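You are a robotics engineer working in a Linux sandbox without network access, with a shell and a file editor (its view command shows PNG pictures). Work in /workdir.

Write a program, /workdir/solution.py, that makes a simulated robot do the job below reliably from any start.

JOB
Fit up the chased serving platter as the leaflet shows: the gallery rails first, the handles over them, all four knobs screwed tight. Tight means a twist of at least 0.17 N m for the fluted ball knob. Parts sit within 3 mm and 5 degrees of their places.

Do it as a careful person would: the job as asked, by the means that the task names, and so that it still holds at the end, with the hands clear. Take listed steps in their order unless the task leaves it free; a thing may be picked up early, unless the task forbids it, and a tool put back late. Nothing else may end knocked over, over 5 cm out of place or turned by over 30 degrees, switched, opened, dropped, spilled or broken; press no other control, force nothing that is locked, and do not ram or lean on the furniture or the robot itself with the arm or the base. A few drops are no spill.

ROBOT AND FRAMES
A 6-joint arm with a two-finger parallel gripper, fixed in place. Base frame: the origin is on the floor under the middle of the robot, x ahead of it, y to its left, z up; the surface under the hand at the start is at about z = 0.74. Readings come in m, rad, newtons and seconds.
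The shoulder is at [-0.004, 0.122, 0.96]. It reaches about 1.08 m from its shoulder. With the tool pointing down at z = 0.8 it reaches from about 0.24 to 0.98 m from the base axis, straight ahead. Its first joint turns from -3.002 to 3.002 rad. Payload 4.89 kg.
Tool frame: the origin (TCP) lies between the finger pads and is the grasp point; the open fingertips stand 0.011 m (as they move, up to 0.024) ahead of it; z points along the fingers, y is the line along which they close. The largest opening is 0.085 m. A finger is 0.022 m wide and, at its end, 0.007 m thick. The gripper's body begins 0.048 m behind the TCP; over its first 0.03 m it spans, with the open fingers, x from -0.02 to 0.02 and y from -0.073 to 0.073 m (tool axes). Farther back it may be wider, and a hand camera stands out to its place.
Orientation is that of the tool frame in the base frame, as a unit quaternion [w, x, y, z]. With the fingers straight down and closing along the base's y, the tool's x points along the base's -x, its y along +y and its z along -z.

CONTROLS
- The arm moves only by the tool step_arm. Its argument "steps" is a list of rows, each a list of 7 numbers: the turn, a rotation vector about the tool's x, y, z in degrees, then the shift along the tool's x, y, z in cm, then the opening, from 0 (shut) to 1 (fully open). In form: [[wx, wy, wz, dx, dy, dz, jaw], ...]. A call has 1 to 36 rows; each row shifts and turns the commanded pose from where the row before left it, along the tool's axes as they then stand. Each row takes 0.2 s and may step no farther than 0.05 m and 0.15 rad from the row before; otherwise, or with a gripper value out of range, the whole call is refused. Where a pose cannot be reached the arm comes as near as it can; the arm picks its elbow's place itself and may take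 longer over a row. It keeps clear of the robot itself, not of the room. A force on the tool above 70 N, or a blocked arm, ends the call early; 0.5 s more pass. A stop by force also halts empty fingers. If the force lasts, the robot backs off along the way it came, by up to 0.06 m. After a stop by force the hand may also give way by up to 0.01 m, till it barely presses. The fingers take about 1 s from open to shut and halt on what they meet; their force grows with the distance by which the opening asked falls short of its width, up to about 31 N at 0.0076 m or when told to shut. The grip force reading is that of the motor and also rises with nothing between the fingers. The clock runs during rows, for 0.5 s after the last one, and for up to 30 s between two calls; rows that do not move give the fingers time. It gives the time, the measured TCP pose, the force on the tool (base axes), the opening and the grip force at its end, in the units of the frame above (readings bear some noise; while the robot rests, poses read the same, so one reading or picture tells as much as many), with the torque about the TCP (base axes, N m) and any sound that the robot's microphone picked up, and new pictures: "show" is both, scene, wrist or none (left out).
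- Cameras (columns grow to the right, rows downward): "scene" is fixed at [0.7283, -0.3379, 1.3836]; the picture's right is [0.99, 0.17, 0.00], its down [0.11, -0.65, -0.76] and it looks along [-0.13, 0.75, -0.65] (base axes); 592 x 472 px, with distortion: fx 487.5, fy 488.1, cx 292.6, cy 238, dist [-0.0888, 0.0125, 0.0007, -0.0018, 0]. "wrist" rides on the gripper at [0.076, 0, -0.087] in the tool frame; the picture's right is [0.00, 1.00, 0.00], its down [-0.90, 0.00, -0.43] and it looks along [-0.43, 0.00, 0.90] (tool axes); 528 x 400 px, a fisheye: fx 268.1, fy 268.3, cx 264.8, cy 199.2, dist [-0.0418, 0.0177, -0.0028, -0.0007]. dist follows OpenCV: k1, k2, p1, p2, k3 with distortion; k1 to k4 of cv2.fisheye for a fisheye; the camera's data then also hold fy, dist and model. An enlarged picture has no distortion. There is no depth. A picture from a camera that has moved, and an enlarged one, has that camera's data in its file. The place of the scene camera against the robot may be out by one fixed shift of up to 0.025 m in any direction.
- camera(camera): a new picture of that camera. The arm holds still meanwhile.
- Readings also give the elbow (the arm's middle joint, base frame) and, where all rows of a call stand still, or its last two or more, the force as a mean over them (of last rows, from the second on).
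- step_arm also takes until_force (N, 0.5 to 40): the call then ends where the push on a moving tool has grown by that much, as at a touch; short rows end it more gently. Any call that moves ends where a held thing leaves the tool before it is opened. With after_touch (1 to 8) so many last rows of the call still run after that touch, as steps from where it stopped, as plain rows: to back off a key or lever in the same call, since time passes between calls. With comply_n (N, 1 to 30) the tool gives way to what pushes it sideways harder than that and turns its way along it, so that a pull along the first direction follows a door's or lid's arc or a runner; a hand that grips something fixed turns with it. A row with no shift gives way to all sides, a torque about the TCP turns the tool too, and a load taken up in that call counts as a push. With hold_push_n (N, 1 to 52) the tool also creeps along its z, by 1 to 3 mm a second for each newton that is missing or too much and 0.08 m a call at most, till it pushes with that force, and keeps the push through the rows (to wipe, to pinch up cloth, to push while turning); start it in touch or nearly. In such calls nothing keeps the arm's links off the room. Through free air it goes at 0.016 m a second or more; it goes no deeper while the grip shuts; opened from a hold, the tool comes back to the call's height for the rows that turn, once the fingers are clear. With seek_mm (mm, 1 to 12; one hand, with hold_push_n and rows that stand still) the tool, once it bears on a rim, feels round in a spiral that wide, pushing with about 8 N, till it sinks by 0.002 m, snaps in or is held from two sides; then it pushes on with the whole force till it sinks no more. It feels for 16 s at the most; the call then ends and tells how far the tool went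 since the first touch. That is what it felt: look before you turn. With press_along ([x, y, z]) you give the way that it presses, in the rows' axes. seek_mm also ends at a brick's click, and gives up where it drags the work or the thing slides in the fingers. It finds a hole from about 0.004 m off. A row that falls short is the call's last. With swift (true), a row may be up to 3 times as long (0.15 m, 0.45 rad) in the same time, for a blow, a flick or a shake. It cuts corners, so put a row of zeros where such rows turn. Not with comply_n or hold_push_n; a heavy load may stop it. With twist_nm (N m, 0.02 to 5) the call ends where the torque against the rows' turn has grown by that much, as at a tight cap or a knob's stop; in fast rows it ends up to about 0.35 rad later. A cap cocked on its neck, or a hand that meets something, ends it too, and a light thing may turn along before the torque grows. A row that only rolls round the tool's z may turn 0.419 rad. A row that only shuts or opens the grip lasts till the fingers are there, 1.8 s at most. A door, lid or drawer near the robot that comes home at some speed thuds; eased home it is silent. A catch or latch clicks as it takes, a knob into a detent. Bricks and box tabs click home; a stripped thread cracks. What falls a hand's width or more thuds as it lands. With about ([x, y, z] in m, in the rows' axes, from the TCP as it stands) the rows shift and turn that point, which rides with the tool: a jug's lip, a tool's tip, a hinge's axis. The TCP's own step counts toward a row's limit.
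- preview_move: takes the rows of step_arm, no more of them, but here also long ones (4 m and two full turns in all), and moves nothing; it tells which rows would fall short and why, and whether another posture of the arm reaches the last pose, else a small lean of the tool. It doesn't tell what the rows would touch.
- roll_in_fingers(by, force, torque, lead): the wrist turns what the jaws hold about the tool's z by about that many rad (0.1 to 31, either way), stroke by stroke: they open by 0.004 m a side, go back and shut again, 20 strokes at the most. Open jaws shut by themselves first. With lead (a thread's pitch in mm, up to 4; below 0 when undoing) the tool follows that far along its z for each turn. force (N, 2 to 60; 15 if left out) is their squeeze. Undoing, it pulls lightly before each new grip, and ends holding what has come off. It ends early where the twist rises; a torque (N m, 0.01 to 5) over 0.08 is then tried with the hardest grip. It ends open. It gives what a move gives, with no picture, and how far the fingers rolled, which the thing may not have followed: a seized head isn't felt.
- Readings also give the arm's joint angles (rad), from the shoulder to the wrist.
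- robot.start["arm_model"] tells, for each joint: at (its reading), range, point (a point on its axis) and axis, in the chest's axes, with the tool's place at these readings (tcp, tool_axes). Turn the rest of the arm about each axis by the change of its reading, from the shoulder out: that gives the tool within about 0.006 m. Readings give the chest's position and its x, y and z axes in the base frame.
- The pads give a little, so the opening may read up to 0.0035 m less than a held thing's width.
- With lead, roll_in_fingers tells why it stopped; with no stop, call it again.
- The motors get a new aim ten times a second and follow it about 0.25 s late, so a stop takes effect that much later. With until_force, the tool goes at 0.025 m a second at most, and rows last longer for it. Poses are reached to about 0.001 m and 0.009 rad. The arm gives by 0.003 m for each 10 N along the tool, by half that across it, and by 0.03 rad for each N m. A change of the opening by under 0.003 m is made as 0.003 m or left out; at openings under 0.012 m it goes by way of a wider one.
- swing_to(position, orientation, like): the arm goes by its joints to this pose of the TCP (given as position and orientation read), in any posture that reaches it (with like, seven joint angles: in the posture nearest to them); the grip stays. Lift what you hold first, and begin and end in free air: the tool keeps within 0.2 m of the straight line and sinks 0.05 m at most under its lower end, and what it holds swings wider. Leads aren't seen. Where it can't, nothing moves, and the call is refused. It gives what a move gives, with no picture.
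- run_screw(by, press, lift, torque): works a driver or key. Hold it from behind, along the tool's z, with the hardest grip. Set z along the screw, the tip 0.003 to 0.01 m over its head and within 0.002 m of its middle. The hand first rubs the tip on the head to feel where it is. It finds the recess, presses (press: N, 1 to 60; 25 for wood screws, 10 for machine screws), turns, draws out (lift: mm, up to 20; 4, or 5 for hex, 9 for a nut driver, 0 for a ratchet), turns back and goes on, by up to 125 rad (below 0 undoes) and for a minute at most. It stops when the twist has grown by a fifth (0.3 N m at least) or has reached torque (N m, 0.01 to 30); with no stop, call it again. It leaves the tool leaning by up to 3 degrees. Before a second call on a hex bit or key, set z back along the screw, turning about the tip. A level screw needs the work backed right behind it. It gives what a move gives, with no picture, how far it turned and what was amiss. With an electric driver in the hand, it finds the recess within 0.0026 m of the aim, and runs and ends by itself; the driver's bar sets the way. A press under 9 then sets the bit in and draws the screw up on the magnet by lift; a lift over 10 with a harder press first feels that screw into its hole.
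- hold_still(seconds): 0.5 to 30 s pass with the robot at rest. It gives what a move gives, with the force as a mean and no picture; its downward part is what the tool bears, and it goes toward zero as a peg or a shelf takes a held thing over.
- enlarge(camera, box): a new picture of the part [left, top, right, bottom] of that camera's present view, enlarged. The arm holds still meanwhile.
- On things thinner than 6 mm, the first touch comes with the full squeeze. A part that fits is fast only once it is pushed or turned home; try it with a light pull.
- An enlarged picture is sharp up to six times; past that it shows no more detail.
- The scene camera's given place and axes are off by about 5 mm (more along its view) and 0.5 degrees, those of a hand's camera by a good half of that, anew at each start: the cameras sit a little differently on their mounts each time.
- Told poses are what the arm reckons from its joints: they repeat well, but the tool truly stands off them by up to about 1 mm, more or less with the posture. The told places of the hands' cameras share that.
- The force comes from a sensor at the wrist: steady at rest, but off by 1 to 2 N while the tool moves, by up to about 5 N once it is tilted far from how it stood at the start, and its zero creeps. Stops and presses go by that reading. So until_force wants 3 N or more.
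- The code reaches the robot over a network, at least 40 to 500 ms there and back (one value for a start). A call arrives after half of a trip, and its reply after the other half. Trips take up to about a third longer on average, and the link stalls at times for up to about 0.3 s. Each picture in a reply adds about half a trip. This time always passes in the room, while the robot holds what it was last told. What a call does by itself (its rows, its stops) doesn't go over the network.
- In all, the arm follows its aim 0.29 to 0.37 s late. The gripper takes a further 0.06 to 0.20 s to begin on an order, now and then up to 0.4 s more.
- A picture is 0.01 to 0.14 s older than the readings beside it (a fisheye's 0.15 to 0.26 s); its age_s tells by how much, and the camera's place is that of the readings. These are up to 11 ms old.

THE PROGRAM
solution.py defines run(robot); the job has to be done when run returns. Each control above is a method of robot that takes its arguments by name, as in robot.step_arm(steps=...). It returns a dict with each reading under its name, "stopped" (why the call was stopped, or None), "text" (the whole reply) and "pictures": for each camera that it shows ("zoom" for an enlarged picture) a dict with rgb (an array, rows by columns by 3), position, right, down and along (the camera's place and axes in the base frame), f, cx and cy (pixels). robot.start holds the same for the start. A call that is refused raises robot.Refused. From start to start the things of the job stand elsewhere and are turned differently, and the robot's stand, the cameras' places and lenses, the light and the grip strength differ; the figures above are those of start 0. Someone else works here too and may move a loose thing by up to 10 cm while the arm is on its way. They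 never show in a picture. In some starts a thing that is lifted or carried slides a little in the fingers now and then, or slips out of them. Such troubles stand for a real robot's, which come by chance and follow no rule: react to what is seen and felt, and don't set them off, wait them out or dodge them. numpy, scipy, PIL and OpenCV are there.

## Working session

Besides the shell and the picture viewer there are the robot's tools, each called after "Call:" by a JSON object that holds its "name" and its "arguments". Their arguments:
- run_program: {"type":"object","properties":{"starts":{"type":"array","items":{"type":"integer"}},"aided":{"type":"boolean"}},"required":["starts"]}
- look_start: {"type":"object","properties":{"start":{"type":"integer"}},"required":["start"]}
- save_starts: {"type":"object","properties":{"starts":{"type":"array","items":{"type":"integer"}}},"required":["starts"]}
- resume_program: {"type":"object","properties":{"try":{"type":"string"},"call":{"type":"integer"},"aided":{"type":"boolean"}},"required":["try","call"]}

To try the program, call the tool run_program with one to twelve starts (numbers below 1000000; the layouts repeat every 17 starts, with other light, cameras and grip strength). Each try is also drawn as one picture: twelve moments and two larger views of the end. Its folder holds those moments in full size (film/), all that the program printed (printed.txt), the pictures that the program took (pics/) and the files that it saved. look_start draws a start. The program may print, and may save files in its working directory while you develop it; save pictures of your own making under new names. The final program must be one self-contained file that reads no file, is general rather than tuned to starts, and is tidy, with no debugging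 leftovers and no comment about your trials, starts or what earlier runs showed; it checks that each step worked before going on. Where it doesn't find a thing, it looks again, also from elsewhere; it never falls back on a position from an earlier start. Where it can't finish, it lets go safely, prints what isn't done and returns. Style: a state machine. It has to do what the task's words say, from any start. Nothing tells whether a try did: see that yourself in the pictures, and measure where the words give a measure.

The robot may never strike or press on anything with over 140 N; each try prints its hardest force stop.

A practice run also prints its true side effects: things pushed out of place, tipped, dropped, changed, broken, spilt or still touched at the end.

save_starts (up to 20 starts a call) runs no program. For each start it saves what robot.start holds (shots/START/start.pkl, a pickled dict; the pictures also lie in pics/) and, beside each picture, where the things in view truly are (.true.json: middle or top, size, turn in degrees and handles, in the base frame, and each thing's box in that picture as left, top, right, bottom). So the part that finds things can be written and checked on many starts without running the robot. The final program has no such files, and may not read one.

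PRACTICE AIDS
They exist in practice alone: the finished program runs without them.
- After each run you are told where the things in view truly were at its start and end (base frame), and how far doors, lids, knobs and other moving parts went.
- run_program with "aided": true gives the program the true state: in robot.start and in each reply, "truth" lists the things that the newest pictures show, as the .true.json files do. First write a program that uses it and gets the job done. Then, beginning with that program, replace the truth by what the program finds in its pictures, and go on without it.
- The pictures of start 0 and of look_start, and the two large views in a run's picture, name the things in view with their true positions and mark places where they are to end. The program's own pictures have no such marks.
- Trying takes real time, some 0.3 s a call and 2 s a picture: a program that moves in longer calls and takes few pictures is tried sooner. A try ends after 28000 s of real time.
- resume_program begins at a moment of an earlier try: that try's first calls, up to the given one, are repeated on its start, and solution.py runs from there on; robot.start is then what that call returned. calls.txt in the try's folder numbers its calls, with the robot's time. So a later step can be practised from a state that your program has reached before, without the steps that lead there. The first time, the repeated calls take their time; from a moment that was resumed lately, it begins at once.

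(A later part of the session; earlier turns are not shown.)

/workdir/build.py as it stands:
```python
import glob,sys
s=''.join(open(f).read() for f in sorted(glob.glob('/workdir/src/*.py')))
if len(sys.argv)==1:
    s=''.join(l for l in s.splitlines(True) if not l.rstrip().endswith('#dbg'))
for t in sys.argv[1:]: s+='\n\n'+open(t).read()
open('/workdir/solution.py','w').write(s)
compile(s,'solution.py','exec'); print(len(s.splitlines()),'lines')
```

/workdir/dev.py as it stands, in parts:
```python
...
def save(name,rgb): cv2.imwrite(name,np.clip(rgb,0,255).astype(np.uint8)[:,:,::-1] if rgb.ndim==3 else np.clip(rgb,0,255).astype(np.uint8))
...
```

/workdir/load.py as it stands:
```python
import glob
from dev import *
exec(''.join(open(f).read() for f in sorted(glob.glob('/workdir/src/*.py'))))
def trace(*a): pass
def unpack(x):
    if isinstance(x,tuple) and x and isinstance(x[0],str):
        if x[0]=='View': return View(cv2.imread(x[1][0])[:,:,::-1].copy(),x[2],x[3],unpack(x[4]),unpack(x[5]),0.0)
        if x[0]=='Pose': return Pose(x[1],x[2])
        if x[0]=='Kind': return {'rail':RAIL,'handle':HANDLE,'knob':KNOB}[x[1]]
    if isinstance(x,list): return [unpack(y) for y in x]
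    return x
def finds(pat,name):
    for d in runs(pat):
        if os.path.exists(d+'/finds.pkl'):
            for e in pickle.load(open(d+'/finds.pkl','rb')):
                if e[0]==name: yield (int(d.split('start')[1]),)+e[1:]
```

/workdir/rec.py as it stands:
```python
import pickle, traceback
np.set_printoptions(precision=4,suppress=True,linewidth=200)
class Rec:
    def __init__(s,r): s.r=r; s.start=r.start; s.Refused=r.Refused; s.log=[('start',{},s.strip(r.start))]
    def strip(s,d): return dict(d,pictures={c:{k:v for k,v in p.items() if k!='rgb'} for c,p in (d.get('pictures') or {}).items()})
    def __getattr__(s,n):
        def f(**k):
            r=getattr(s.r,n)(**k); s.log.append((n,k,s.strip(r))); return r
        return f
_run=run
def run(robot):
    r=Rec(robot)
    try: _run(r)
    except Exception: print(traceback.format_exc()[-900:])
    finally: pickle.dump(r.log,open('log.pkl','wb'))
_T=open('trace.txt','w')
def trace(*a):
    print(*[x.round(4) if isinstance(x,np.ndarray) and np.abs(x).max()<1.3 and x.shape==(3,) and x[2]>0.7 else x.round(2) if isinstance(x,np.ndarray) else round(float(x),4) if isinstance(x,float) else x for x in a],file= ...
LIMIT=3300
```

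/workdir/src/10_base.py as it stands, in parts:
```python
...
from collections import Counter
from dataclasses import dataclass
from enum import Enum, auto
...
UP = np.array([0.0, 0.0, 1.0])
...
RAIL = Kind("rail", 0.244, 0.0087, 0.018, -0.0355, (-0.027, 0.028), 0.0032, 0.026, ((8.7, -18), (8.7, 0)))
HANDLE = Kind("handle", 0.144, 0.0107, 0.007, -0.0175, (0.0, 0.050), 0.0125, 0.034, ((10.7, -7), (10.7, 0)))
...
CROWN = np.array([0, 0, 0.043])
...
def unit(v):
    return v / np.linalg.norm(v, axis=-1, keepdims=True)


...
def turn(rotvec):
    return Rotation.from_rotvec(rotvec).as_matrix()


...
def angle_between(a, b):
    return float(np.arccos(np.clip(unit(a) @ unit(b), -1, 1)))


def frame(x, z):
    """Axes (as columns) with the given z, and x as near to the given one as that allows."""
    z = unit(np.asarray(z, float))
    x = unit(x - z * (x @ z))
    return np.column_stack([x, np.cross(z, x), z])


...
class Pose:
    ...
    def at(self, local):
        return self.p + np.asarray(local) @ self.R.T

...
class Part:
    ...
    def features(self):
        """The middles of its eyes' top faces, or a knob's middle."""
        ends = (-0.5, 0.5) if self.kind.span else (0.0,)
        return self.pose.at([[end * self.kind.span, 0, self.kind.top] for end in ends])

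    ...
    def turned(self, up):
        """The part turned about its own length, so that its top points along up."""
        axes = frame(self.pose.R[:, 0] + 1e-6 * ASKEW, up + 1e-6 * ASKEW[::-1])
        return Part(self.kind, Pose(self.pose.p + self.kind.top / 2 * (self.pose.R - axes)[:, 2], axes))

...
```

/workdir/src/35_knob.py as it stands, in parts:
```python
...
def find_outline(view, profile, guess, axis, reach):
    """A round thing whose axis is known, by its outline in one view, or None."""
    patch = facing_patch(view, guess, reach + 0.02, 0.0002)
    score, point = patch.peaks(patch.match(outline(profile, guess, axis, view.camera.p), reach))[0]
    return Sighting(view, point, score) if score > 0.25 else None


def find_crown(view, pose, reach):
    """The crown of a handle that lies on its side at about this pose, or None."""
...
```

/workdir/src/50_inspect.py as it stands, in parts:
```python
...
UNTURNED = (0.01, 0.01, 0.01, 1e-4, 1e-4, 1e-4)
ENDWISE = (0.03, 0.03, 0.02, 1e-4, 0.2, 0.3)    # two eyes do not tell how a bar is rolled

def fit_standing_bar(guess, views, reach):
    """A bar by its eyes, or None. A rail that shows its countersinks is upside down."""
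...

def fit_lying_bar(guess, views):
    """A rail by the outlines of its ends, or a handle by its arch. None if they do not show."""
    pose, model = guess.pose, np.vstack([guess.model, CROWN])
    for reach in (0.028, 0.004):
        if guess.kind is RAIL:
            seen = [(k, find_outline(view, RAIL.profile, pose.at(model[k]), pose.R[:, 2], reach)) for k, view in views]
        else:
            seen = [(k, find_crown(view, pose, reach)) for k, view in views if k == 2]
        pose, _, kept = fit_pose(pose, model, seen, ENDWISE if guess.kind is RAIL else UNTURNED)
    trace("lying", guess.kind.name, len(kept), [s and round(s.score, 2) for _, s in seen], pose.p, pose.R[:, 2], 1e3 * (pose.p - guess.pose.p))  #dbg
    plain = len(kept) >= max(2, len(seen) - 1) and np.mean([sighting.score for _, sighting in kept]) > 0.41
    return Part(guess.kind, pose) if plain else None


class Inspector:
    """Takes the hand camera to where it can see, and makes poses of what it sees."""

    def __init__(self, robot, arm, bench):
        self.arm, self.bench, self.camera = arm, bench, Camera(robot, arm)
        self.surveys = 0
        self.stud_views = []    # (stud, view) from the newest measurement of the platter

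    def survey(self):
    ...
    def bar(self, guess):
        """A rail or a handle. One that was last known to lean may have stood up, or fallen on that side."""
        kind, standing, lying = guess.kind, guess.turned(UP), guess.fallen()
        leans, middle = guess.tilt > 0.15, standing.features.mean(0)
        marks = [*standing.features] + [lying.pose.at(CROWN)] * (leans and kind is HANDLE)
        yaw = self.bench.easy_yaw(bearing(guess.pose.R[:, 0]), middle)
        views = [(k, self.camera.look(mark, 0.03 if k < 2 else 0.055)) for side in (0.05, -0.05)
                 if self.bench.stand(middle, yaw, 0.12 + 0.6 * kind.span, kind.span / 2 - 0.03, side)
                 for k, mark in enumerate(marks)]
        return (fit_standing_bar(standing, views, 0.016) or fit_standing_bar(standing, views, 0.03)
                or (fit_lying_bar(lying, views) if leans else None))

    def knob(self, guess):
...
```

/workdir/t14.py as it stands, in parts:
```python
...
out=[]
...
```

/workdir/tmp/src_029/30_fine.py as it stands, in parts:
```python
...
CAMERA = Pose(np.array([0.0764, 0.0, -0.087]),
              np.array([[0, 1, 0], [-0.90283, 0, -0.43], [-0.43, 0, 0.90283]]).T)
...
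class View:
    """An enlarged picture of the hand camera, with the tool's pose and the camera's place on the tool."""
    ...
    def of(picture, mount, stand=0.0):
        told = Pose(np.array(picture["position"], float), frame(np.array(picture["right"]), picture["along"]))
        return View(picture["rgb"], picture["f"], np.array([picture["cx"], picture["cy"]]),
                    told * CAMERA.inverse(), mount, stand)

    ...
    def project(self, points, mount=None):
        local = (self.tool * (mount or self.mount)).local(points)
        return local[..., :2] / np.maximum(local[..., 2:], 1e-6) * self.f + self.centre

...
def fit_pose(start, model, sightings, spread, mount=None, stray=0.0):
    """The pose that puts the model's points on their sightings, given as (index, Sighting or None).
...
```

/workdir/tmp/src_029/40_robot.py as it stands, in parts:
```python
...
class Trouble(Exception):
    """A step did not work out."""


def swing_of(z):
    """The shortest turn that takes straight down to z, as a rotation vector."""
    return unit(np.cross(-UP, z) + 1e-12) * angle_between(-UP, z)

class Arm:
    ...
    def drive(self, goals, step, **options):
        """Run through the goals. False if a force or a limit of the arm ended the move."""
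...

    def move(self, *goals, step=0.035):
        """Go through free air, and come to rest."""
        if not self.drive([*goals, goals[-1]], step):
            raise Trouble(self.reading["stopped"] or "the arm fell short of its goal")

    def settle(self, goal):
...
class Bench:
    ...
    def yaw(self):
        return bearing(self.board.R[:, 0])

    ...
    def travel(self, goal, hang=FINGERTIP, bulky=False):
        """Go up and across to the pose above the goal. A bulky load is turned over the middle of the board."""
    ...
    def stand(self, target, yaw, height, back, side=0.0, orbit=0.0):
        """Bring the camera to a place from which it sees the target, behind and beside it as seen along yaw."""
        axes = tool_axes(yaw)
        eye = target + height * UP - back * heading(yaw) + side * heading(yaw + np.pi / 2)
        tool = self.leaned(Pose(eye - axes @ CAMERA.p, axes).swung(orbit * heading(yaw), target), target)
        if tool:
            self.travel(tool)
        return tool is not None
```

```bash
cd /workdir; cat > t41.py <<'E'
from load import *
from multiprocessing import Pool
import time
D=pickle.load(open('tmp/lying_handles.pkl','rb'))
def fit1(guess,views):
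    pose, model = guess.pose, np.vstack([guess.model, CROWN])
    for reach, first in ((0.028, 2), (0.012, 0), (0.006, 0), (0.002, 0)):
        seen = [(k, find_crown(view, pose, min(reach,0.003) if first==0 else reach) if k==2 else find_outline(view, guess.kind.profile, pose.at(model[k]), pose.R[:, 2], reach)) for k, view in views if k>=first]
        pose, _, kept = fit_pose(pose, model, seen, UNTURNED if first else (0.01,0.01,0.01,0.15,0.15,0.15))
    return pose,seen,kept
def fit(guess,views):
    fits=[fit1(guess.turned(unit(guess.pose.R[:,2]*[1,1,0])+dip*UP),views) for dip in (-0.3,-0.11,0.15)]
    return max(fits,key=lambda f:sum(s.score for _,s in f[2]))
def one(x):
    cv2.setNumThreads(1)
    up=x['up']; R=frame(np.cross(up,UP),up)
    views=[(k%3,View.of(p,CAMERA)) for k,p in enumerate(x['pics'])]
    for sgn in (1,-1):
        g=Part(HANDLE,Pose(x['p'],frame(sgn*np.cross(up,UP),up)))
        if np.linalg.norm(views[0][1].project(g.features[0])-264)<np.linalg.norm(views[0][1].project(g.features[1])-264): break
    t0=time.process_time(); pose,seen,kept=fit(g,views); t0=time.process_time()-t0
    t=x['truth']; c=pose.at([0,0,0.025])
    # a false guess: the same views, handle turned about
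    f=Part(HANDLE,Pose(g.pose.at([0,0,0.05]),g.pose.R@turn([np.pi,0,0]))); _,_,fk=fit(f,views)
    return f"{x['d'][5:]} {x['a']} kept {len(kept)} sum {sum(s.score for _,s in kept):.2f} false {len(fk)} {sum(s.score for _,s in fk):.2f} err {(1e3*(c-t['centre'])).round().astype(int).tolist()} tilt {np.degrees(angle_between(pose.R[:,2],UP)):.0f}/{t['tilt']} pitch {np.degrees(np.arcsin(pose.R[2,0])):.0f} {t0:.0f}s"
for l in Pool(2).map(one,D): print(l)
E
python3 t41.py
```

```text
027_start500 233 kept 6 sum 2.94 false 2 0.79 err [3, -2, -3] tilt 92/95 pitch -1 2s
027_start500 295 kept 6 sum 3.12 false 2 0.63 err [3, -3, -3] tilt 94/97 pitch -0 2s
027_start500 383 kept 6 sum 2.61 false 2 0.68 err [4, -3, -3] tilt 95/97 pitch -0 2s
028_start521 247 kept 6 sum 3.36 false 2 0.63 err [4, 1, -4] tilt 94/97 pitch 1 2s
032_start613 282 kept 6 sum 2.95 false 2 0.65 err [-3, -5, 7] tilt 94/97 pitch -0 2s
032_start614 245 kept 4 sum 1.78 false 2 0.62 err [0, 0, -5] tilt 104/104 pitch 9 2s
032_start615 339 kept 5 sum 2.32 false 2 0.64 err [-1, -3, 3] tilt 80/83 pitch 12 2s
032_start620 259 kept 4 sum 1.28 false 1 0.26 err [1, -1, -4] tilt 106/108 pitch 13 2s
032_start620 397 kept 6 sum 2.26 false 1 0.28 err [-2, 1, 3] tilt 106/108 pitch 7 2s
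038_start616 249 kept 6 sum 3.21 false 2 0.52 err [0, 2, -4] tilt 106/107 pitch 7 2s
038_start616 259 kept 6 sum 3.13 false 2 0.60 err [1, 2, -4] tilt 106/107 pitch 7 1s
038_start616 363 kept 6 sum 3.12 false 2 0.58 err [0, 2, -4] tilt 106/107 pitch 7 2s
038_start616 481 kept 6 sum 3.09 false 1 0.29 err [1, 2, -4] tilt 106/107 pitch 7 2s
038_start620 193 kept 6 sum 2.77 false 2 0.57 err [-2, 0, 3] tilt 106/107 pitch 6 1s
038_start620 242 kept 6 sum 2.93 false 1 0.33 err [-1, 0, 2] tilt 106/107 pitch 6 1s
038_start620 294 kept 6 sum 3.07 false 1 0.27 err [-2, 0, 2] tilt 107/107 pitch 6 2s
038_start622 318 kept 6 sum 2.82 false 2 0.62 err [0, 0, -1] tilt 108/110 pitch 7 1s
038_start622 404 kept 6 sum 2.92 false 2 0.58 err [0, 0, -1] tilt 109/110 pitch 7 2s
038_start622 540 kept 6 sum 2.89 false 2 0.60 err [0, 1, -1] tilt 109/110 pitch 6 2s
038_start624 193 kept 6 sum 3.31 false 2 0.64 err [-3, 3, 2] tilt 99/102 pitch 12 1s
038_start624 217 kept 5 sum 2.82 false 2 0.66 err [-2, 3, 0] tilt 94/97 pitch -1 2s
038_start624 337 kept 5 sum 2.49 false 2 0.54 err [-5, 2, 2] tilt 104/106 pitch -6 2s
038_start624 403 kept 5 sum 1.64 false 1 0.32 err [-3, 2, -5] tilt 103/106 pitch -12 2s
038_start625 280 kept 6 sum 3.39 false 2 0.61 err [-2, -4, -1] tilt 94/97 pitch 0 2s
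038_start625 363 kept 6 sum 3.07 false 1 0.29 err [2, -4, -1] tilt 105/106 pitch 6 2s
038_start625 429 kept 6 sum 3.07 false 1 0.30 err [2, -4, -1] tilt 105/106 pitch 6 1s
038_start627 193 kept 6 sum 3.25 false 2 0.61 err [-2, -1, -1] tilt 77/76 pitch 12 1s
038_start627 243 kept 4 sum 1.38 false 2 0.55 err [1, 1, -9] tilt 100/77 pitch 11 1s
038_start627 295 kept 4 sum 2.11 false 2 0.55 err [-2, 0, 0] tilt 78/77 pitch 12 1s
038_start627 413 kept 6 sum 3.26 false 2 0.58 err [-1, 0, -1] tilt 78/77 pitch 12 1s
038_start628 423 kept 6 sum 3.20 false 2 0.60 err [0, 0, -4] tilt 107/108 pitch 7 2s
038_start628 448 kept 6 sum 2.91 false 2 0.59 err [0, -1, -4] tilt 94/97 pitch 1 2s
038_start628 490 kept 6 sum 3.33 false 2 0.68 err [0, -1, -4] tilt 94/97 pitch 0 2s
038_start629 193 kept 6 sum 3.34 false 2 0.62 err [0, 1, 3] tilt 107/108 pitch -6 1s
038_start629 358 kept 3 sum 1.16 false 2 0.57 err [0, 2, 3] tilt 97/89 pitch -7 2s
038_start629 368 kept 5 sum 2.08 false 2 0.66 err [0, 0, 3] tilt 89/89 pitch -14 2s
038_start629 628 kept 4 sum 1.48 false 0 0.00 err [2, 0, 3] tilt 94/91 pitch -16 2s
038_start629 638 kept 6 sum 2.83 false 1 0.29 err [1, 1, 2] tilt 89/91 pitch -13 2s
038_start629 694 kept 5 sum 2.32 false 2 0.54 err [1, 0, 2] tilt 92/91 pitch -14 2s
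038_start630 432 kept 6 sum 3.04 false 2 0.54 err [-5, 0, 6] tilt 106/108 pitch 6 2s
038_start630 495 kept 6 sum 3.07 false 2 0.54 err [-6, 0, 7] tilt 106/108 pitch 6 2s
038_start630 585 kept 6 sum 2.99 false 2 0.59 err [-1, -4, 6] tilt 93/97 pitch 1 2s
```

```bash
cd /workdir; python3 - <<'E'
p='src/50_inspect.py'; s=open(p).read()
old=s[s.index("def fit_lying_bar("):s.index("class Inspector:")]
new='''def fit_lying_rail(guess, views):
    """A rail on its side by the outlines of its ends, or None."""
    pose = guess.pose
    for reach in (0.028, 0.004):
        seen = [(k, find_outline(view, RAIL.profile, pose.at(guess.model[k]), pose.R[:, 2], reach)) for k, view in views]
        pose, _, kept = fit_pose(pose, guess.model, seen, ENDWISE)
    trace("lying rail", len(kept), [s and round(s.score, 2) for _, s in seen], pose.p, pose.R[:, 2], 1e3 * (pose.p - guess.pose.p))  #dbg
    plain = len(kept) >= max(2, len(seen) - 1) and np.mean([sighting.score for _, sighting in kept]) > 0.41
    return Part(RAIL, pose) if plain else None


def fit_lying_handle(guess, views):
    """A handle on its side by its crown and the outlines of its ends, or None. Its arch may dip, or rest on something."""
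    model, fits = np.vstack([guess.model, CROWN]), []
    for rise in (-0.3, -0.11, 0.15):
        pose = guess.turned(unit(guess.pose.R[:, 2] * [1, 1, 0]) + rise * UP).pose
        pose = fit_pose(pose, model, [(k, find_crown(view, pose, 0.028)) for k, view in views if k == 2], UNTURNED)[0]
        for reach in (0.012, 0.006, 0.002):
            seen = [(k, find_crown(view, pose, 0.003) if k == 2
                     else find_outline(view, HANDLE.profile, pose.at(model[k]), pose.R[:, 2], reach)) for k, view in views]
            pose, _, kept = fit_pose(pose, model, seen, TILTED)
        fits.append((sum(sighting.score for _, sighting in kept), len(kept), pose))
    score, count, pose = max(fits, key=lambda fit: fit[0])
    trace("lying handle", count, [score], pose.p, pose.R[:, 2], 1e3 * (pose.p - guess.pose.p))  #dbg
    return Part(HANDLE, pose) if count >= 4 and score > 1.7 else None


'''
s=s.replace(old,new)
s=s.replace('''ENDWISE = (''','''TILTED = (0.01, 0.01, 0.01, 0.15, 0.15, 0.15)
ENDWISE = (''')
s=s.replace('''        return (fit_standing_bar(standing, views, 0.016) or fit_standing_bar(standing, views, 0.03)
                or (fit_lying_bar(lying, views) if leans else None))
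''','''        fit_lying = fit_lying_rail if kind is RAIL else fit_lying_handle
        return (fit_standing_bar(standing, views, 0.016) or fit_standing_bar(standing, views, 0.03)
                or (fit_lying(lying, views) if leans else None))
''')
open(p,'w').write(s)
E
python3 build.py rec.py tmp/tail_bars.py; rm -rf runs/030_start60[1-9]/pics runs/030_start61*/pics
```

```text
1803 lines
```

Call:
{"name": "run_program", "arguments": {"starts": [616,620,622,624,625,627,629,631], "aided": true}}

```text
start 616: the program ran to its end; ended at 725 s after 412 calls; force stops 0; side effects: none; picture: runs/039_start616/film.png
truly, at the start (base frame, m): chased serving platter middle [0.665, 0.428, 0.775], turned -47.0 degrees; pierced gallery rail middle [0.542, 0.566, 0.759], turned -147.0 degrees; arched scroll handle middle [0.473, 0.605, 0.775], turned -47.0 degrees; pierced gallery rail middle [0.896, 0.354, 0.759], turned -45.0 degrees; arched scroll handle middle [0.917, 0.163, 0.775], turned 41.0 degrees; fluted ball knob middle [0.477, 0.681, 0.762], turned 140.0 degrees; fluted ball knob middle [0.39, 0.691, 0.762], turned -64.0 degrees; fluted ball knob middle [0.774, 0.239, 0.762], turned 101.0 degrees; fluted ball knob middle [0.65, 0.245, 0.762], turned 13.0 degrees
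truly, at the end (base frame, m): chased serving platter middle [0.665, 0.428, 0.775], turned -47.0 degrees; pierced gallery rail middle [0.613, 0.38, 0.773], turned 133.0 degrees; arched scroll handle middle [0.582, 0.518, 0.807], turned -47.0 degrees; pierced gallery rail middle [0.718, 0.478, 0.773], turned -47.0 degrees; arched scroll handle middle [0.748, 0.339, 0.807], turned 133.0 degrees; fluted ball knob middle [0.477, 0.681, 0.762], turned 140.0 degrees; fluted ball knob middle [0.39, 0.691, 0.762], turned -64.0 degrees; fluted ball knob middle [0.774, 0.239, 0.762], turned 101.0 degrees; fluted ball knob middle [0.65, 0.245, 0.762], turned 13.0 degrees; green felt board middle [0.65, 0.415, 0.745], turned -47.0 degrees
Not fitted: 4 x knob
Last trouble: dropped on purpose

start 620: the program ran to its end; ended at 954 s after 530 calls; force stops 0; side effects: none; picture: runs/039_start620/film.png
truly, at the start (base frame, m): chased serving platter middle [0.582, -0.388, 0.775], turned 21.0 degrees; pierced gallery rail middle [0.677, -0.192, 0.759], turned -49.0 degrees; arched scroll handle middle [0.726, -0.15, 0.775], turned -139.0 degrees; pierced gallery rail middle [0.334, -0.431, 0.759], turned 130.0 degrees; arched scroll handle middle [0.236, -0.526, 0.775], turned 140.0 degrees; fluted ball knob middle [0.554, -0.117, 0.762], turned 92.0 degrees; fluted ball knob middle [0.571, -0.185, 0.762], turned -41.0 degrees; fluted ball knob middle [0.38, -0.283, 0.762], turned -46.0 degrees; fluted ball knob middle [0.347, -0.653, 0.762], turned 108.0 degrees; green felt board middle [0.529, -0.32, 0.745], turned -139.0 degrees; leaflet middle [0.748, -0.626, 0.873], turned -144.0 degrees
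truly, at the end (base frame, m): chased serving platter middle [0.582, -0.388, 0.775], turned 21.0 degrees; pierced gallery rail middle [0.608, -0.456, 0.773], turned 21.0 degrees; arched scroll handle middle [0.469, -0.432, 0.807], turned -159.0 degrees; pierced gallery rail middle [0.557, -0.321, 0.773], turned -159.0 degrees; arched scroll handle middle [0.695, -0.344, 0.807], turned -159.0 degrees; fluted ball knob middle [0.554, -0.117, 0.762], turned 92.0 degrees; fluted ball knob middle [0.571, -0.185, 0.762], turned -41.0 degrees; fluted ball knob middle [0.38, -0.283, 0.762], turned -46.0 degrees; fluted ball knob middle [0.347, -0.653, 0.762], turned 108.0 degrees; green felt board middle [0.529, -0.32, 0.745], turned -139.0 degrees
Not fitted: 4 x knob
Last trouble: dropped on purpose

start 622: the program ran to its end; ended at 2139 s after 932 calls; force stops 0; side effects: none; picture: runs/039_start622/film.png
truly, at the start (base frame, m): chased serving platter middle [0.646, 0.389, 0.77], turned 50.0 degrees; pierced gallery rail middle [0.384, 0.286, 0.749], turned -39.0 degrees; arched scroll handle middle [0.356, 0.564, 0.775], turned -43.0 degrees; pierced gallery rail middle [0.703, 0.265, 0.759], turned 47.0 degrees; arched scroll handle middle [0.735, 0.208, 0.775], turned -43.0 degrees; fluted ball knob middle [0.232, 0.602, 0.762], turned -34.0 degrees; fluted ball knob middle [0.514, 0.51, 0.762], turned -85.0 degrees; fluted ball knob middle [0.729, 0.047, 0.762], turned 88.0 degrees; fluted ball knob middle [0.669, 0.102, 0.762], turned 100.0 degrees; green felt board middle [0.545, 0.386, 0.745], turned -43.0 degrees
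truly, at the end (base frame, m): chased serving platter middle [0.647, 0.39, 0.77], turned 50.0 degrees; pierced gallery rail middle [0.592, 0.436, 0.768], turned 51.0 degrees; arched scroll handle middle [0.785, 0.452, 0.76], turned 42.0 degrees; pierced gallery rail middle [0.703, 0.344, 0.768], turned -130.0 degrees; arched scroll handle middle [0.571, 0.297, 0.807], turned -130.0 degrees; fluted ball knob middle [0.232, 0.602, 0.762], turned -34.0 degrees; fluted ball knob middle [0.514, 0.51, 0.762], turned -85.0 degrees; fluted ball knob middle [0.729, 0.047, 0.762], turned 88.0 degrees; fluted ball knob middle [0.669, 0.102, 0.762], turned 100.0 degrees; green felt board middle [0.545, 0.386, 0.745], turned -43.0 degrees
Not fitted: 1 x handle, 4 x knob
Last trouble: dropped on purpose

start 624: the program ran to its end; ended at 563 s after 352 calls; force stops 0; side effects: none; picture: runs/039_start624/film.png
truly, at the start (base frame, m): chased serving platter middle [0.612, 0.515, 0.775], turned -23.0 degrees; pierced gallery rail middle [0.42, 0.598, 0.759], turned 45.0 degrees; arched scroll handle middle [0.344, 0.61, 0.775], turned 149.0 degrees; pierced gallery rail middle [0.546, 0.272, 0.759], turned -65.0 degrees; arched scroll handle middle [0.862, 0.348, 0.775], turned 104.0 degrees; fluted ball knob middle [0.433, 0.774, 0.762], turned -125.0 degrees; fluted ball knob middle [0.38, 0.483, 0.762], turned -126.0 degrees; fluted ball knob middle [0.797, 0.208, 0.762], turned -128.0 degrees; fluted ball knob middle [0.865, 0.211, 0.754], turned -70.0 degrees; green felt board middle [0.558, 0.46, 0.745], turned -45.0 degrees
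truly, at the end (base frame, m): chased serving platter middle [0.611, 0.514, 0.775], turned -24.0 degrees; pierced gallery rail middle [0.64, 0.579, 0.773], turned -24.0 degrees; arched scroll handle middle [0.723, 0.465, 0.807], turned 157.0 degrees; pierced gallery rail middle [0.582, 0.447, 0.773], turned -24.0 degrees; arched scroll handle middle [0.499, 0.562, 0.807], turned 156.0 degrees; fluted ball knob middle [0.433, 0.774, 0.762], turned -125.0 degrees; fluted ball knob middle [0.38, 0.483, 0.762], turned -126.0 degrees; fluted ball knob middle [0.797, 0.208, 0.762], turned -128.0 degrees; fluted ball knob middle [0.865, 0.211, 0.754], turned -69.0 degrees; green felt board middle [0.558, 0.46, 0.745], turned -45.0 degrees
Not fitted: 4 x knob
Last trouble: dropped on purpose

start 625: the program ran to its end; ended at 870 s after 490 calls; force stops 0; side effects: none; picture: runs/039_start625/film.png
truly, at the start (base frame, m): chased serving platter middle [0.583, 0.377, 0.775], turned 113.0 degrees; pierced gallery rail middle [0.341, 0.482, 0.759], turned 47.0 degrees; arched scroll handle middle [0.294, 0.526, 0.775], turned -43.0 degrees; pierced gallery rail middle [0.371, 0.268, 0.759], turned 121.0 degrees; arched scroll handle middle [0.577, 0.086, 0.775], turned -159.0 degrees; fluted ball knob middle [0.145, 0.488, 0.762], turned 70.0 degrees; fluted ball knob middle [0.278, 0.641, 0.762], turned -52.0 degrees; fluted ball knob middle [0.861, 0.103, 0.752], turned 40.0 degrees; fluted ball knob middle [0.72, 0.026, 0.752], turned 76.0 degrees; green felt board middle [0.483, 0.348, 0.745], turned -43.0 degrees
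truly, at the end (base frame, m): chased serving platter middle [0.583, 0.377, 0.775], turned 113.0 degrees; pierced gallery rail middle [0.649, 0.404, 0.773], turned 113.0 degrees; arched scroll handle middle [0.537, 0.49, 0.807], turned -67.0 degrees; pierced gallery rail middle [0.517, 0.349, 0.773], turned 113.0 degrees; arched scroll handle middle [0.631, 0.264, 0.807], turned -67.0 degrees; fluted ball knob middle [0.145, 0.488, 0.762], turned 70.0 degrees; fluted ball knob middle [0.278, 0.641, 0.762], turned -52.0 degrees; fluted ball knob middle [0.861, 0.103, 0.752], turned 40.0 degrees; fluted ball knob middle [0.72, 0.026, 0.752], turned 76.0 degrees; green felt board middle [0.483, 0.348, 0.745], turned -43.0 degrees
Not fitted: 4 x knob
Last trouble: a part slipped out of the fingers

start 627: the program ran to its end; ended at 781 s after 436 calls; force stops 0; side effects: none; picture: runs/039_start627/film.png
truly, at the start (base frame, m): chased serving platter middle [0.664, 0.306, 0.775], turned -24.0 degrees; pierced gallery rail middle [0.481, 0.394, 0.759], turned 42.0 degrees; arched scroll handle middle [0.363, 0.469, 0.775], turned 43.0 degrees; pierced gallery rail middle [0.726, 0.095, 0.759], turned 42.0 degrees; arched scroll handle middle [0.747, -0.072, 0.775], turned 51.0 degrees; fluted ball knob middle [0.471, 0.552, 0.762], turned -67.0 degrees; fluted ball knob middle [0.423, 0.252, 0.762], turned -65.0 degrees; fluted ball knob middle [0.621, 0.05, 0.762], turned -45.0 degrees; fluted ball knob middle [0.981, -0.01, 0.752], turned 83.0 degrees; green felt board middle [0.611, 0.248, 0.745], turned -48.0 degrees
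truly, at the end (base frame, m): chased serving platter middle [0.664, 0.306, 0.775], turned -24.0 degrees; pierced gallery rail middle [0.694, 0.373, 0.773], turned -24.0 degrees; arched scroll handle middle [0.553, 0.357, 0.807], turned 156.0 degrees; pierced gallery rail middle [0.635, 0.241, 0.773], turned -24.0 degrees; arched scroll handle middle [0.776, 0.257, 0.807], turned 156.0 degrees; fluted ball knob middle [0.471, 0.552, 0.762], turned -67.0 degrees; fluted ball knob middle [0.423, 0.252, 0.762], turned -65.0 degrees; fluted ball knob middle [0.621, 0.05, 0.762], turned -45.0 degrees; fluted ball knob middle [0.981, -0.01, 0.752], turned 83.0 degrees; green felt board middle [0.611, 0.248, 0.745], turned -48.0 degrees
Not fitted: 4 x knob
Last trouble: dropped on purpose

start 629: the program ran to its end; ended at 3014 s after 1541 calls; force stops 0; side effects: none; picture: runs/039_start629/film.png
truly, at the start (base frame, m): chased serving platter middle [0.643, 0.383, 0.77], turned 36.0 degrees; pierced gallery rail middle [0.506, 0.436, 0.759], turned 43.0 degrees; arched scroll handle middle [0.462, 0.483, 0.775], turned -47.0 degrees; pierced gallery rail middle [0.63, 0.09, 0.759], turned 135.0 degrees; arched scroll handle middle [0.864, 0.148, 0.775], turned -27.0 degrees; fluted ball knob middle [0.289, 0.574, 0.752], turned 3.0 degrees; fluted ball knob middle [0.441, 0.609, 0.762], turned 59.0 degrees; fluted ball knob middle [0.769, 0.182, 0.762], turned -48.0 degrees; fluted ball knob middle [0.736, 0.113, 0.762], turned -36.0 degrees; green felt board middle [0.639, 0.293, 0.745], turned -47.0 degrees
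truly, at the end (base frame, m): chased serving platter middle [0.643, 0.383, 0.77], turned 36.0 degrees; pierced gallery rail middle [0.686, 0.325, 0.768], turned 36.0 degrees; arched scroll handle middle [0.546, 0.312, 0.807], turned -144.0 degrees; pierced gallery rail middle [0.601, 0.441, 0.768], turned -144.0 degrees; arched scroll handle middle [0.766, 0.372, 0.778], turned -46.0 degrees; fluted ball knob middle [0.289, 0.574, 0.752], turned 3.0 degrees; fluted ball knob middle [0.441, 0.609, 0.762], turned 59.0 degrees; fluted ball knob middle [0.769, 0.182, 0.762], turned -48.0 degrees; fluted ball knob middle [0.736, 0.113, 0.762], turned -36.0 degrees; green felt board middle [0.639, 0.293, 0.745], turned -47.0 degrees
Not fitted: 1 x handle, 4 x knob
Last trouble: the fingers missed the handle

start 631: the program ran to its end; ended at 702 s after 405 calls; force stops 0; side effects: none; picture: runs/039_start631/film.png
truly, at the start (base frame, m): chased serving platter middle [0.682, 0.321, 0.77], turned -147.0 degrees; pierced gallery rail middle [0.511, 0.399, 0.759], turned 47.0 degrees; arched scroll handle middle [0.399, 0.471, 0.775], turned -49.0 degrees; pierced gallery rail middle [0.575, 0.147, 0.759], turned -41.0 degrees; arched scroll handle middle [0.953, 0.014, 0.774], turned 47.0 degrees; fluted ball knob middle [0.304, 0.401, 0.762], turned -113.0 degrees; fluted ball knob middle [0.404, 0.645, 0.752], turned -130.0 degrees; fluted ball knob middle [1.006, 0.091, 0.762], turned 71.0 degrees; fluted ball knob middle [0.959, 0.104, 0.762], turned 54.0 degrees; green felt board middle [0.654, 0.266, 0.745], turned -43.0 degrees
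truly, at the end (base frame, m): chased serving platter middle [0.683, 0.322, 0.77], turned -147.0 degrees; pierced gallery rail middle [0.723, 0.261, 0.768], turned 33.0 degrees; arched scroll handle middle [0.582, 0.257, 0.807], turned -147.0 degrees; pierced gallery rail middle [0.644, 0.383, 0.768], turned 33.0 degrees; arched scroll handle middle [0.786, 0.388, 0.797], turned 33.0 degrees; fluted ball knob middle [0.304, 0.401, 0.762], turned -113.0 degrees; fluted ball knob middle [0.404, 0.645, 0.752], turned -130.0 degrees; fluted ball knob middle [1.006, 0.091, 0.762], turned 71.0 degrees; fluted ball knob middle [0.959, 0.104, 0.762], turned 54.0 degrees; green felt board middle [0.654, 0.266, 0.745], turned -43.0 degrees
Not fitted: 4 x knob
Last trouble: dropped on purpose
```

```bash
cd /workdir; for s in 622 629; do echo "--- $s"; tac runs/039_start$s/trace.txt | awk '{print} /^DROP/{exit}' | tac | grep -E "^(DROP|on plate|lying|grip|TROUBLE|touched|\[\()" | sed -E "s/\('[kr]', [^)]*\),? ?//g; s/ +/ /g" | cut -c1-150 | head -22; done; python3 - <<'E'
from PIL import Image
a=[Image.open(f'runs/039_start{s}/film.png').convert('RGB').crop((640,600,1280,1000)) for s in (622,629)]
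M=Image.new('RGB',(1280,400)); M.paste(a[0],(0,0)); M.paste(a[1],(640,0)); M.save('tmp/m.png')
E
```

```text
--- 622
DROP handle [84.0, -50.0, 54.0] now [[136, -66, -29]]
TROUBLE dropped on purpose [0.7431 0.4247 0.8954]
[('h', 0.48, [0.767, 0.451]), ('h', 0.42, [0.583, 0.299]), ]
on plate [('h', 0.49, False, [0.764, 0.444]), ('h', 0.43, False, [0.57, 0.295])]
[('h', 0.54, [0.576, 0.308]), ('h', 0.46, [0.569, 0.301]), ('h', 0.45, [0.57, 0.301]), ('h', 0.45, [0.563, 0.295]), ('h', 0.42, [0.765, 0.443])]
on plate [('h', 0.45, False, [0.763, 0.444]), ]
lying handle 3 [0.8924051821231842] [0.7619 0.4378 0.7548] [ 0.92 0.37 -0.15] [-3.47 -5.55 -5.59]
[('h', 0.45, [0.767, 0.451]), ('h', 0.44, [0.582, 0.298]), ]
on plate [('h', 0.51, False, [0.569, 0.296]), ]
[('h', 0.5, [0.576, 0.308]), ('h', 0.46, [0.569, 0.301]), ('h', 0.45, [0.569, 0.301]), ('h', 0.45, [0.563, 0.295]), ('h', 0.43, [0.766, 0.444])]
on plate [('h', 0.47, False, [0.764, 0.444]), ]
lying handle 4 [1.1711673438549042] [0.7621 0.4372 0.755 ] [ 0.91 0.38 -0.14] [-3.59 -6.52 -5.39]
[('h', 0.47, [0.767, 0.451]), ('h', 0.43, [0.583, 0.299]), ]
on plate [('h', 0.44, False, [0.763, 0.443]), ]
[('h', 0.53, [0.576, 0.308]), ('h', 0.49, [0.569, 0.301]), ('h', 0.45, [0.57, 0.301]), ('h', 0.45, [0.563, 0.295]), ('h', 0.42, [0.766, 0.444])]
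on plate [('h', 0.53, False, [0.569, 0.295]), ]
lying handle 2 [0.6256584525108337] [0.7617 0.4387 0.7557] [ 0.92 0.35 -0.16] [-4. -5.01 -4.68]
[('h', 0.47, [0.583, 0.299]), ('h', 0.44, [0.767, 0.451]), ]
on plate [('h', 0.48, False, [0.764, 0.445]), ]
[('h', 0.52, [0.576, 0.308]), ('h', 0.48, [0.569, 0.301]), ('h', 0.44, [0.57, 0.301]), ('h', 0.44, [0.563, 0.295]), ]
on plate [('h', 0.45, False, [0.763, 0.443]), ]
[('h', 0.47, [0.766, 0.451]), ('h', 0.47, [0.583, 0.299]), ]
--- 629
DROP handle [-51.0, 84.0, 53.0] now [[-94, 79, -13]]
TROUBLE dropped on purpose [0.7442 0.395 0.8952]
[('h', 0.46, [0.55, 0.308]), ('h', 0.46, [0.543, 0.301]), ('h', 0.45, [0.556, 0.314]), ('h', 0.45, [0.549, 0.308]), ('h', 0.47, [0.749, 0.354])]
on plate [('h', 0.44, False, [0.545, 0.309]), ('h', 0.45, True, [0.745, 0.359])]
lying handle 5 [2.309254616498947] [0.7485 0.3566 0.7738] [0.71 0.69 0.12] [-0.53 2.59 13.38]
touched on the way down [ 0.3 0.12 -15.33] [0.1, -2.2, 1.3]
[('h', 0.44, [0.547, 0.322]), ('h', 0.43, [0.751, 0.36])]
on plate [('h', 0.5, False, [0.544, 0.309]), ('h', 0.54, True, [0.747, 0.358])]
lying handle 6 [3.0209695994853973] [0.7487 0.3546 0.7783] [0.69 0.72 0.03] [ 1.67 -3.37 -3.11]
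touched on the way down [ -0.12 0.83 -14.66] [0.6, -1.9, 0.6]
[('h', 0.48, [0.55, 0.308]), ('h', 0.48, [0.557, 0.315]), ('h', 0.46, [0.543, 0.301]), ('h', 0.46, [0.55, 0.308]), ('h', 0.47, [0.75, 0.355])]
on plate [('h', 0.56, False, [0.545, 0.308]), ('h', 0.46, True, [0.746, 0.36])]
lying handle 5 [1.693323701620102] [0.7514 0.3545 0.7895] [ 0.65 0.73 -0.2 ] [ 1.6 -0.28 29.15]
lying handle 6 [2.751632899045944] [0.7485 0.3548 0.779 ] [0.69 0.72 0.02] [ 2.89 -4.79 -2.36]
touched on the way down [ -0.05 0.74 -14.37] [0.2, -1.2, 0.5]
[('h', 0.46, [0.547, 0.322]), ('h', 0.43, [0.751, 0.36])]
on plate [('h', 0.47, False, [0.545, 0.309]), ('h', 0.47, True, [0.746, 0.359])]
lying handle 5 [2.1081668734550476] [0.7504 0.3551 0.7858] [ 0.66 0.73 -0.16] [ 4.18 -4.12 4.41]
touched on the way down [ -0.26 0.56 -14.48] [0.2, -0.9, 1.0]
[('h', 0.47, [0.55, 0.308]), ('h', 0.46, [0.543, 0.302]), ('h', 0.44, [0.557, 0.314]), ('h', 0.44, [0.55, 0.308]), ('h', 0.46, [0.75, 0.355])]
on plate [('h', 0.52, False, [0.544, 0.309]), ('h', 0.54, True, [0.747, 0.359])]
lying handle 5 [1.732203632593155] [0.751 0.3546 0.788 ] [ 0.65 0.74 -0.19] [ 4.23 -4.25 6.59]
```

View /workdir/tmp/m.png

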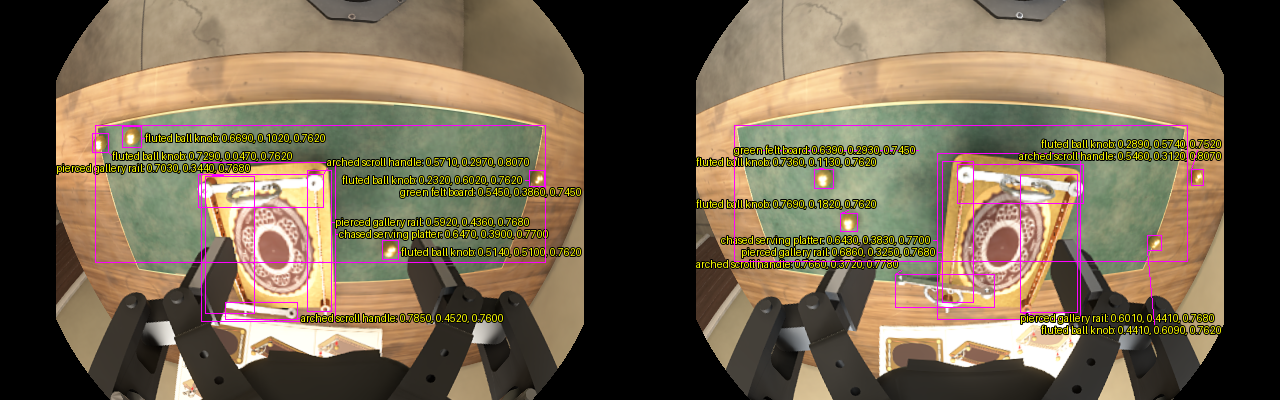

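```bash
cd /workdir; python3 - <<'E'
p='src/40_robot.py'; s=open(p).read()
s=s.replace('''    """A step did not work out."""
''','''    """A step did not work out."""


class FellShort(Trouble):
    """Nothing stopped the arm, but it did not get to its goal."""
''')
s=s.replace('''        """Go through free air, and come to rest."""
        if not self.drive([*goals, goals[-1]], step):
            raise Trouble(self.reading["stopped"] or "the arm fell short of its goal")
''','''        """Go through free air, and come to rest."""
        if not self.drive([*goals, goals[-1]], step):
            raise self.mishap()
''')
s=s.replace('''            raise Trouble(self.reading["stopped"] or "the arm fell short of its goal")
''','''            raise self.mishap()
''')
s=s.replace('''    def move(self, *goals, step=0.035):
''','''    def mishap(self):
        """Why the last move did not get to its end."""
        return Trouble(self.reading["stopped"]) if self.reading["stopped"] else FellShort("the arm fell short of its goal")

    def move(self, *goals, step=0.035):
''')
s=s.replace('''        """Bring the camera to a place from which it sees the target, behind and beside it as seen along yaw."""''',
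'''        """Bring the camera behind and beside the target, as seen along yaw, or as near to there as the arm gets."""''')
s=s.replace('''        if tool:
            self.travel(tool)
        return tool is not None''','''        if tool:
            with suppress(FellShort):
                self.travel(tool)
        return tool is not None''')
open(p,'w').write(s)
p='src/10_base.py'; s=open(p).read()
s=s.replace("from dataclasses import","from contextlib import suppress\nfrom dataclasses import")
open(p,'w').write(s)
E
grep -n "fell short" -B3 runs/02[0-9]_*/trace.txt runs/03[89]*/trace.txt | grep -E "==|TROUBLE" | cut -c1-120 | head; python3 build.py rec.py; rm -rf runs/032_start61*/pics runs/038*/pics; cp -r src tmp/src_040
```

```text
runs/027_start506/trace.txt-333-== LOCATE 2318.5 968
runs/027_start506/trace.txt-335-== GRASP 2328.2 976
runs/027_start506/trace.txt:336:TROUBLE the arm fell short of its goal [0.5864 0.2871 0.847 ]
runs/027_start509/trace.txt:159:TROUBLE the arm fell short of its goal [0.6736 0.3822 0.8249]
1770 lines
```

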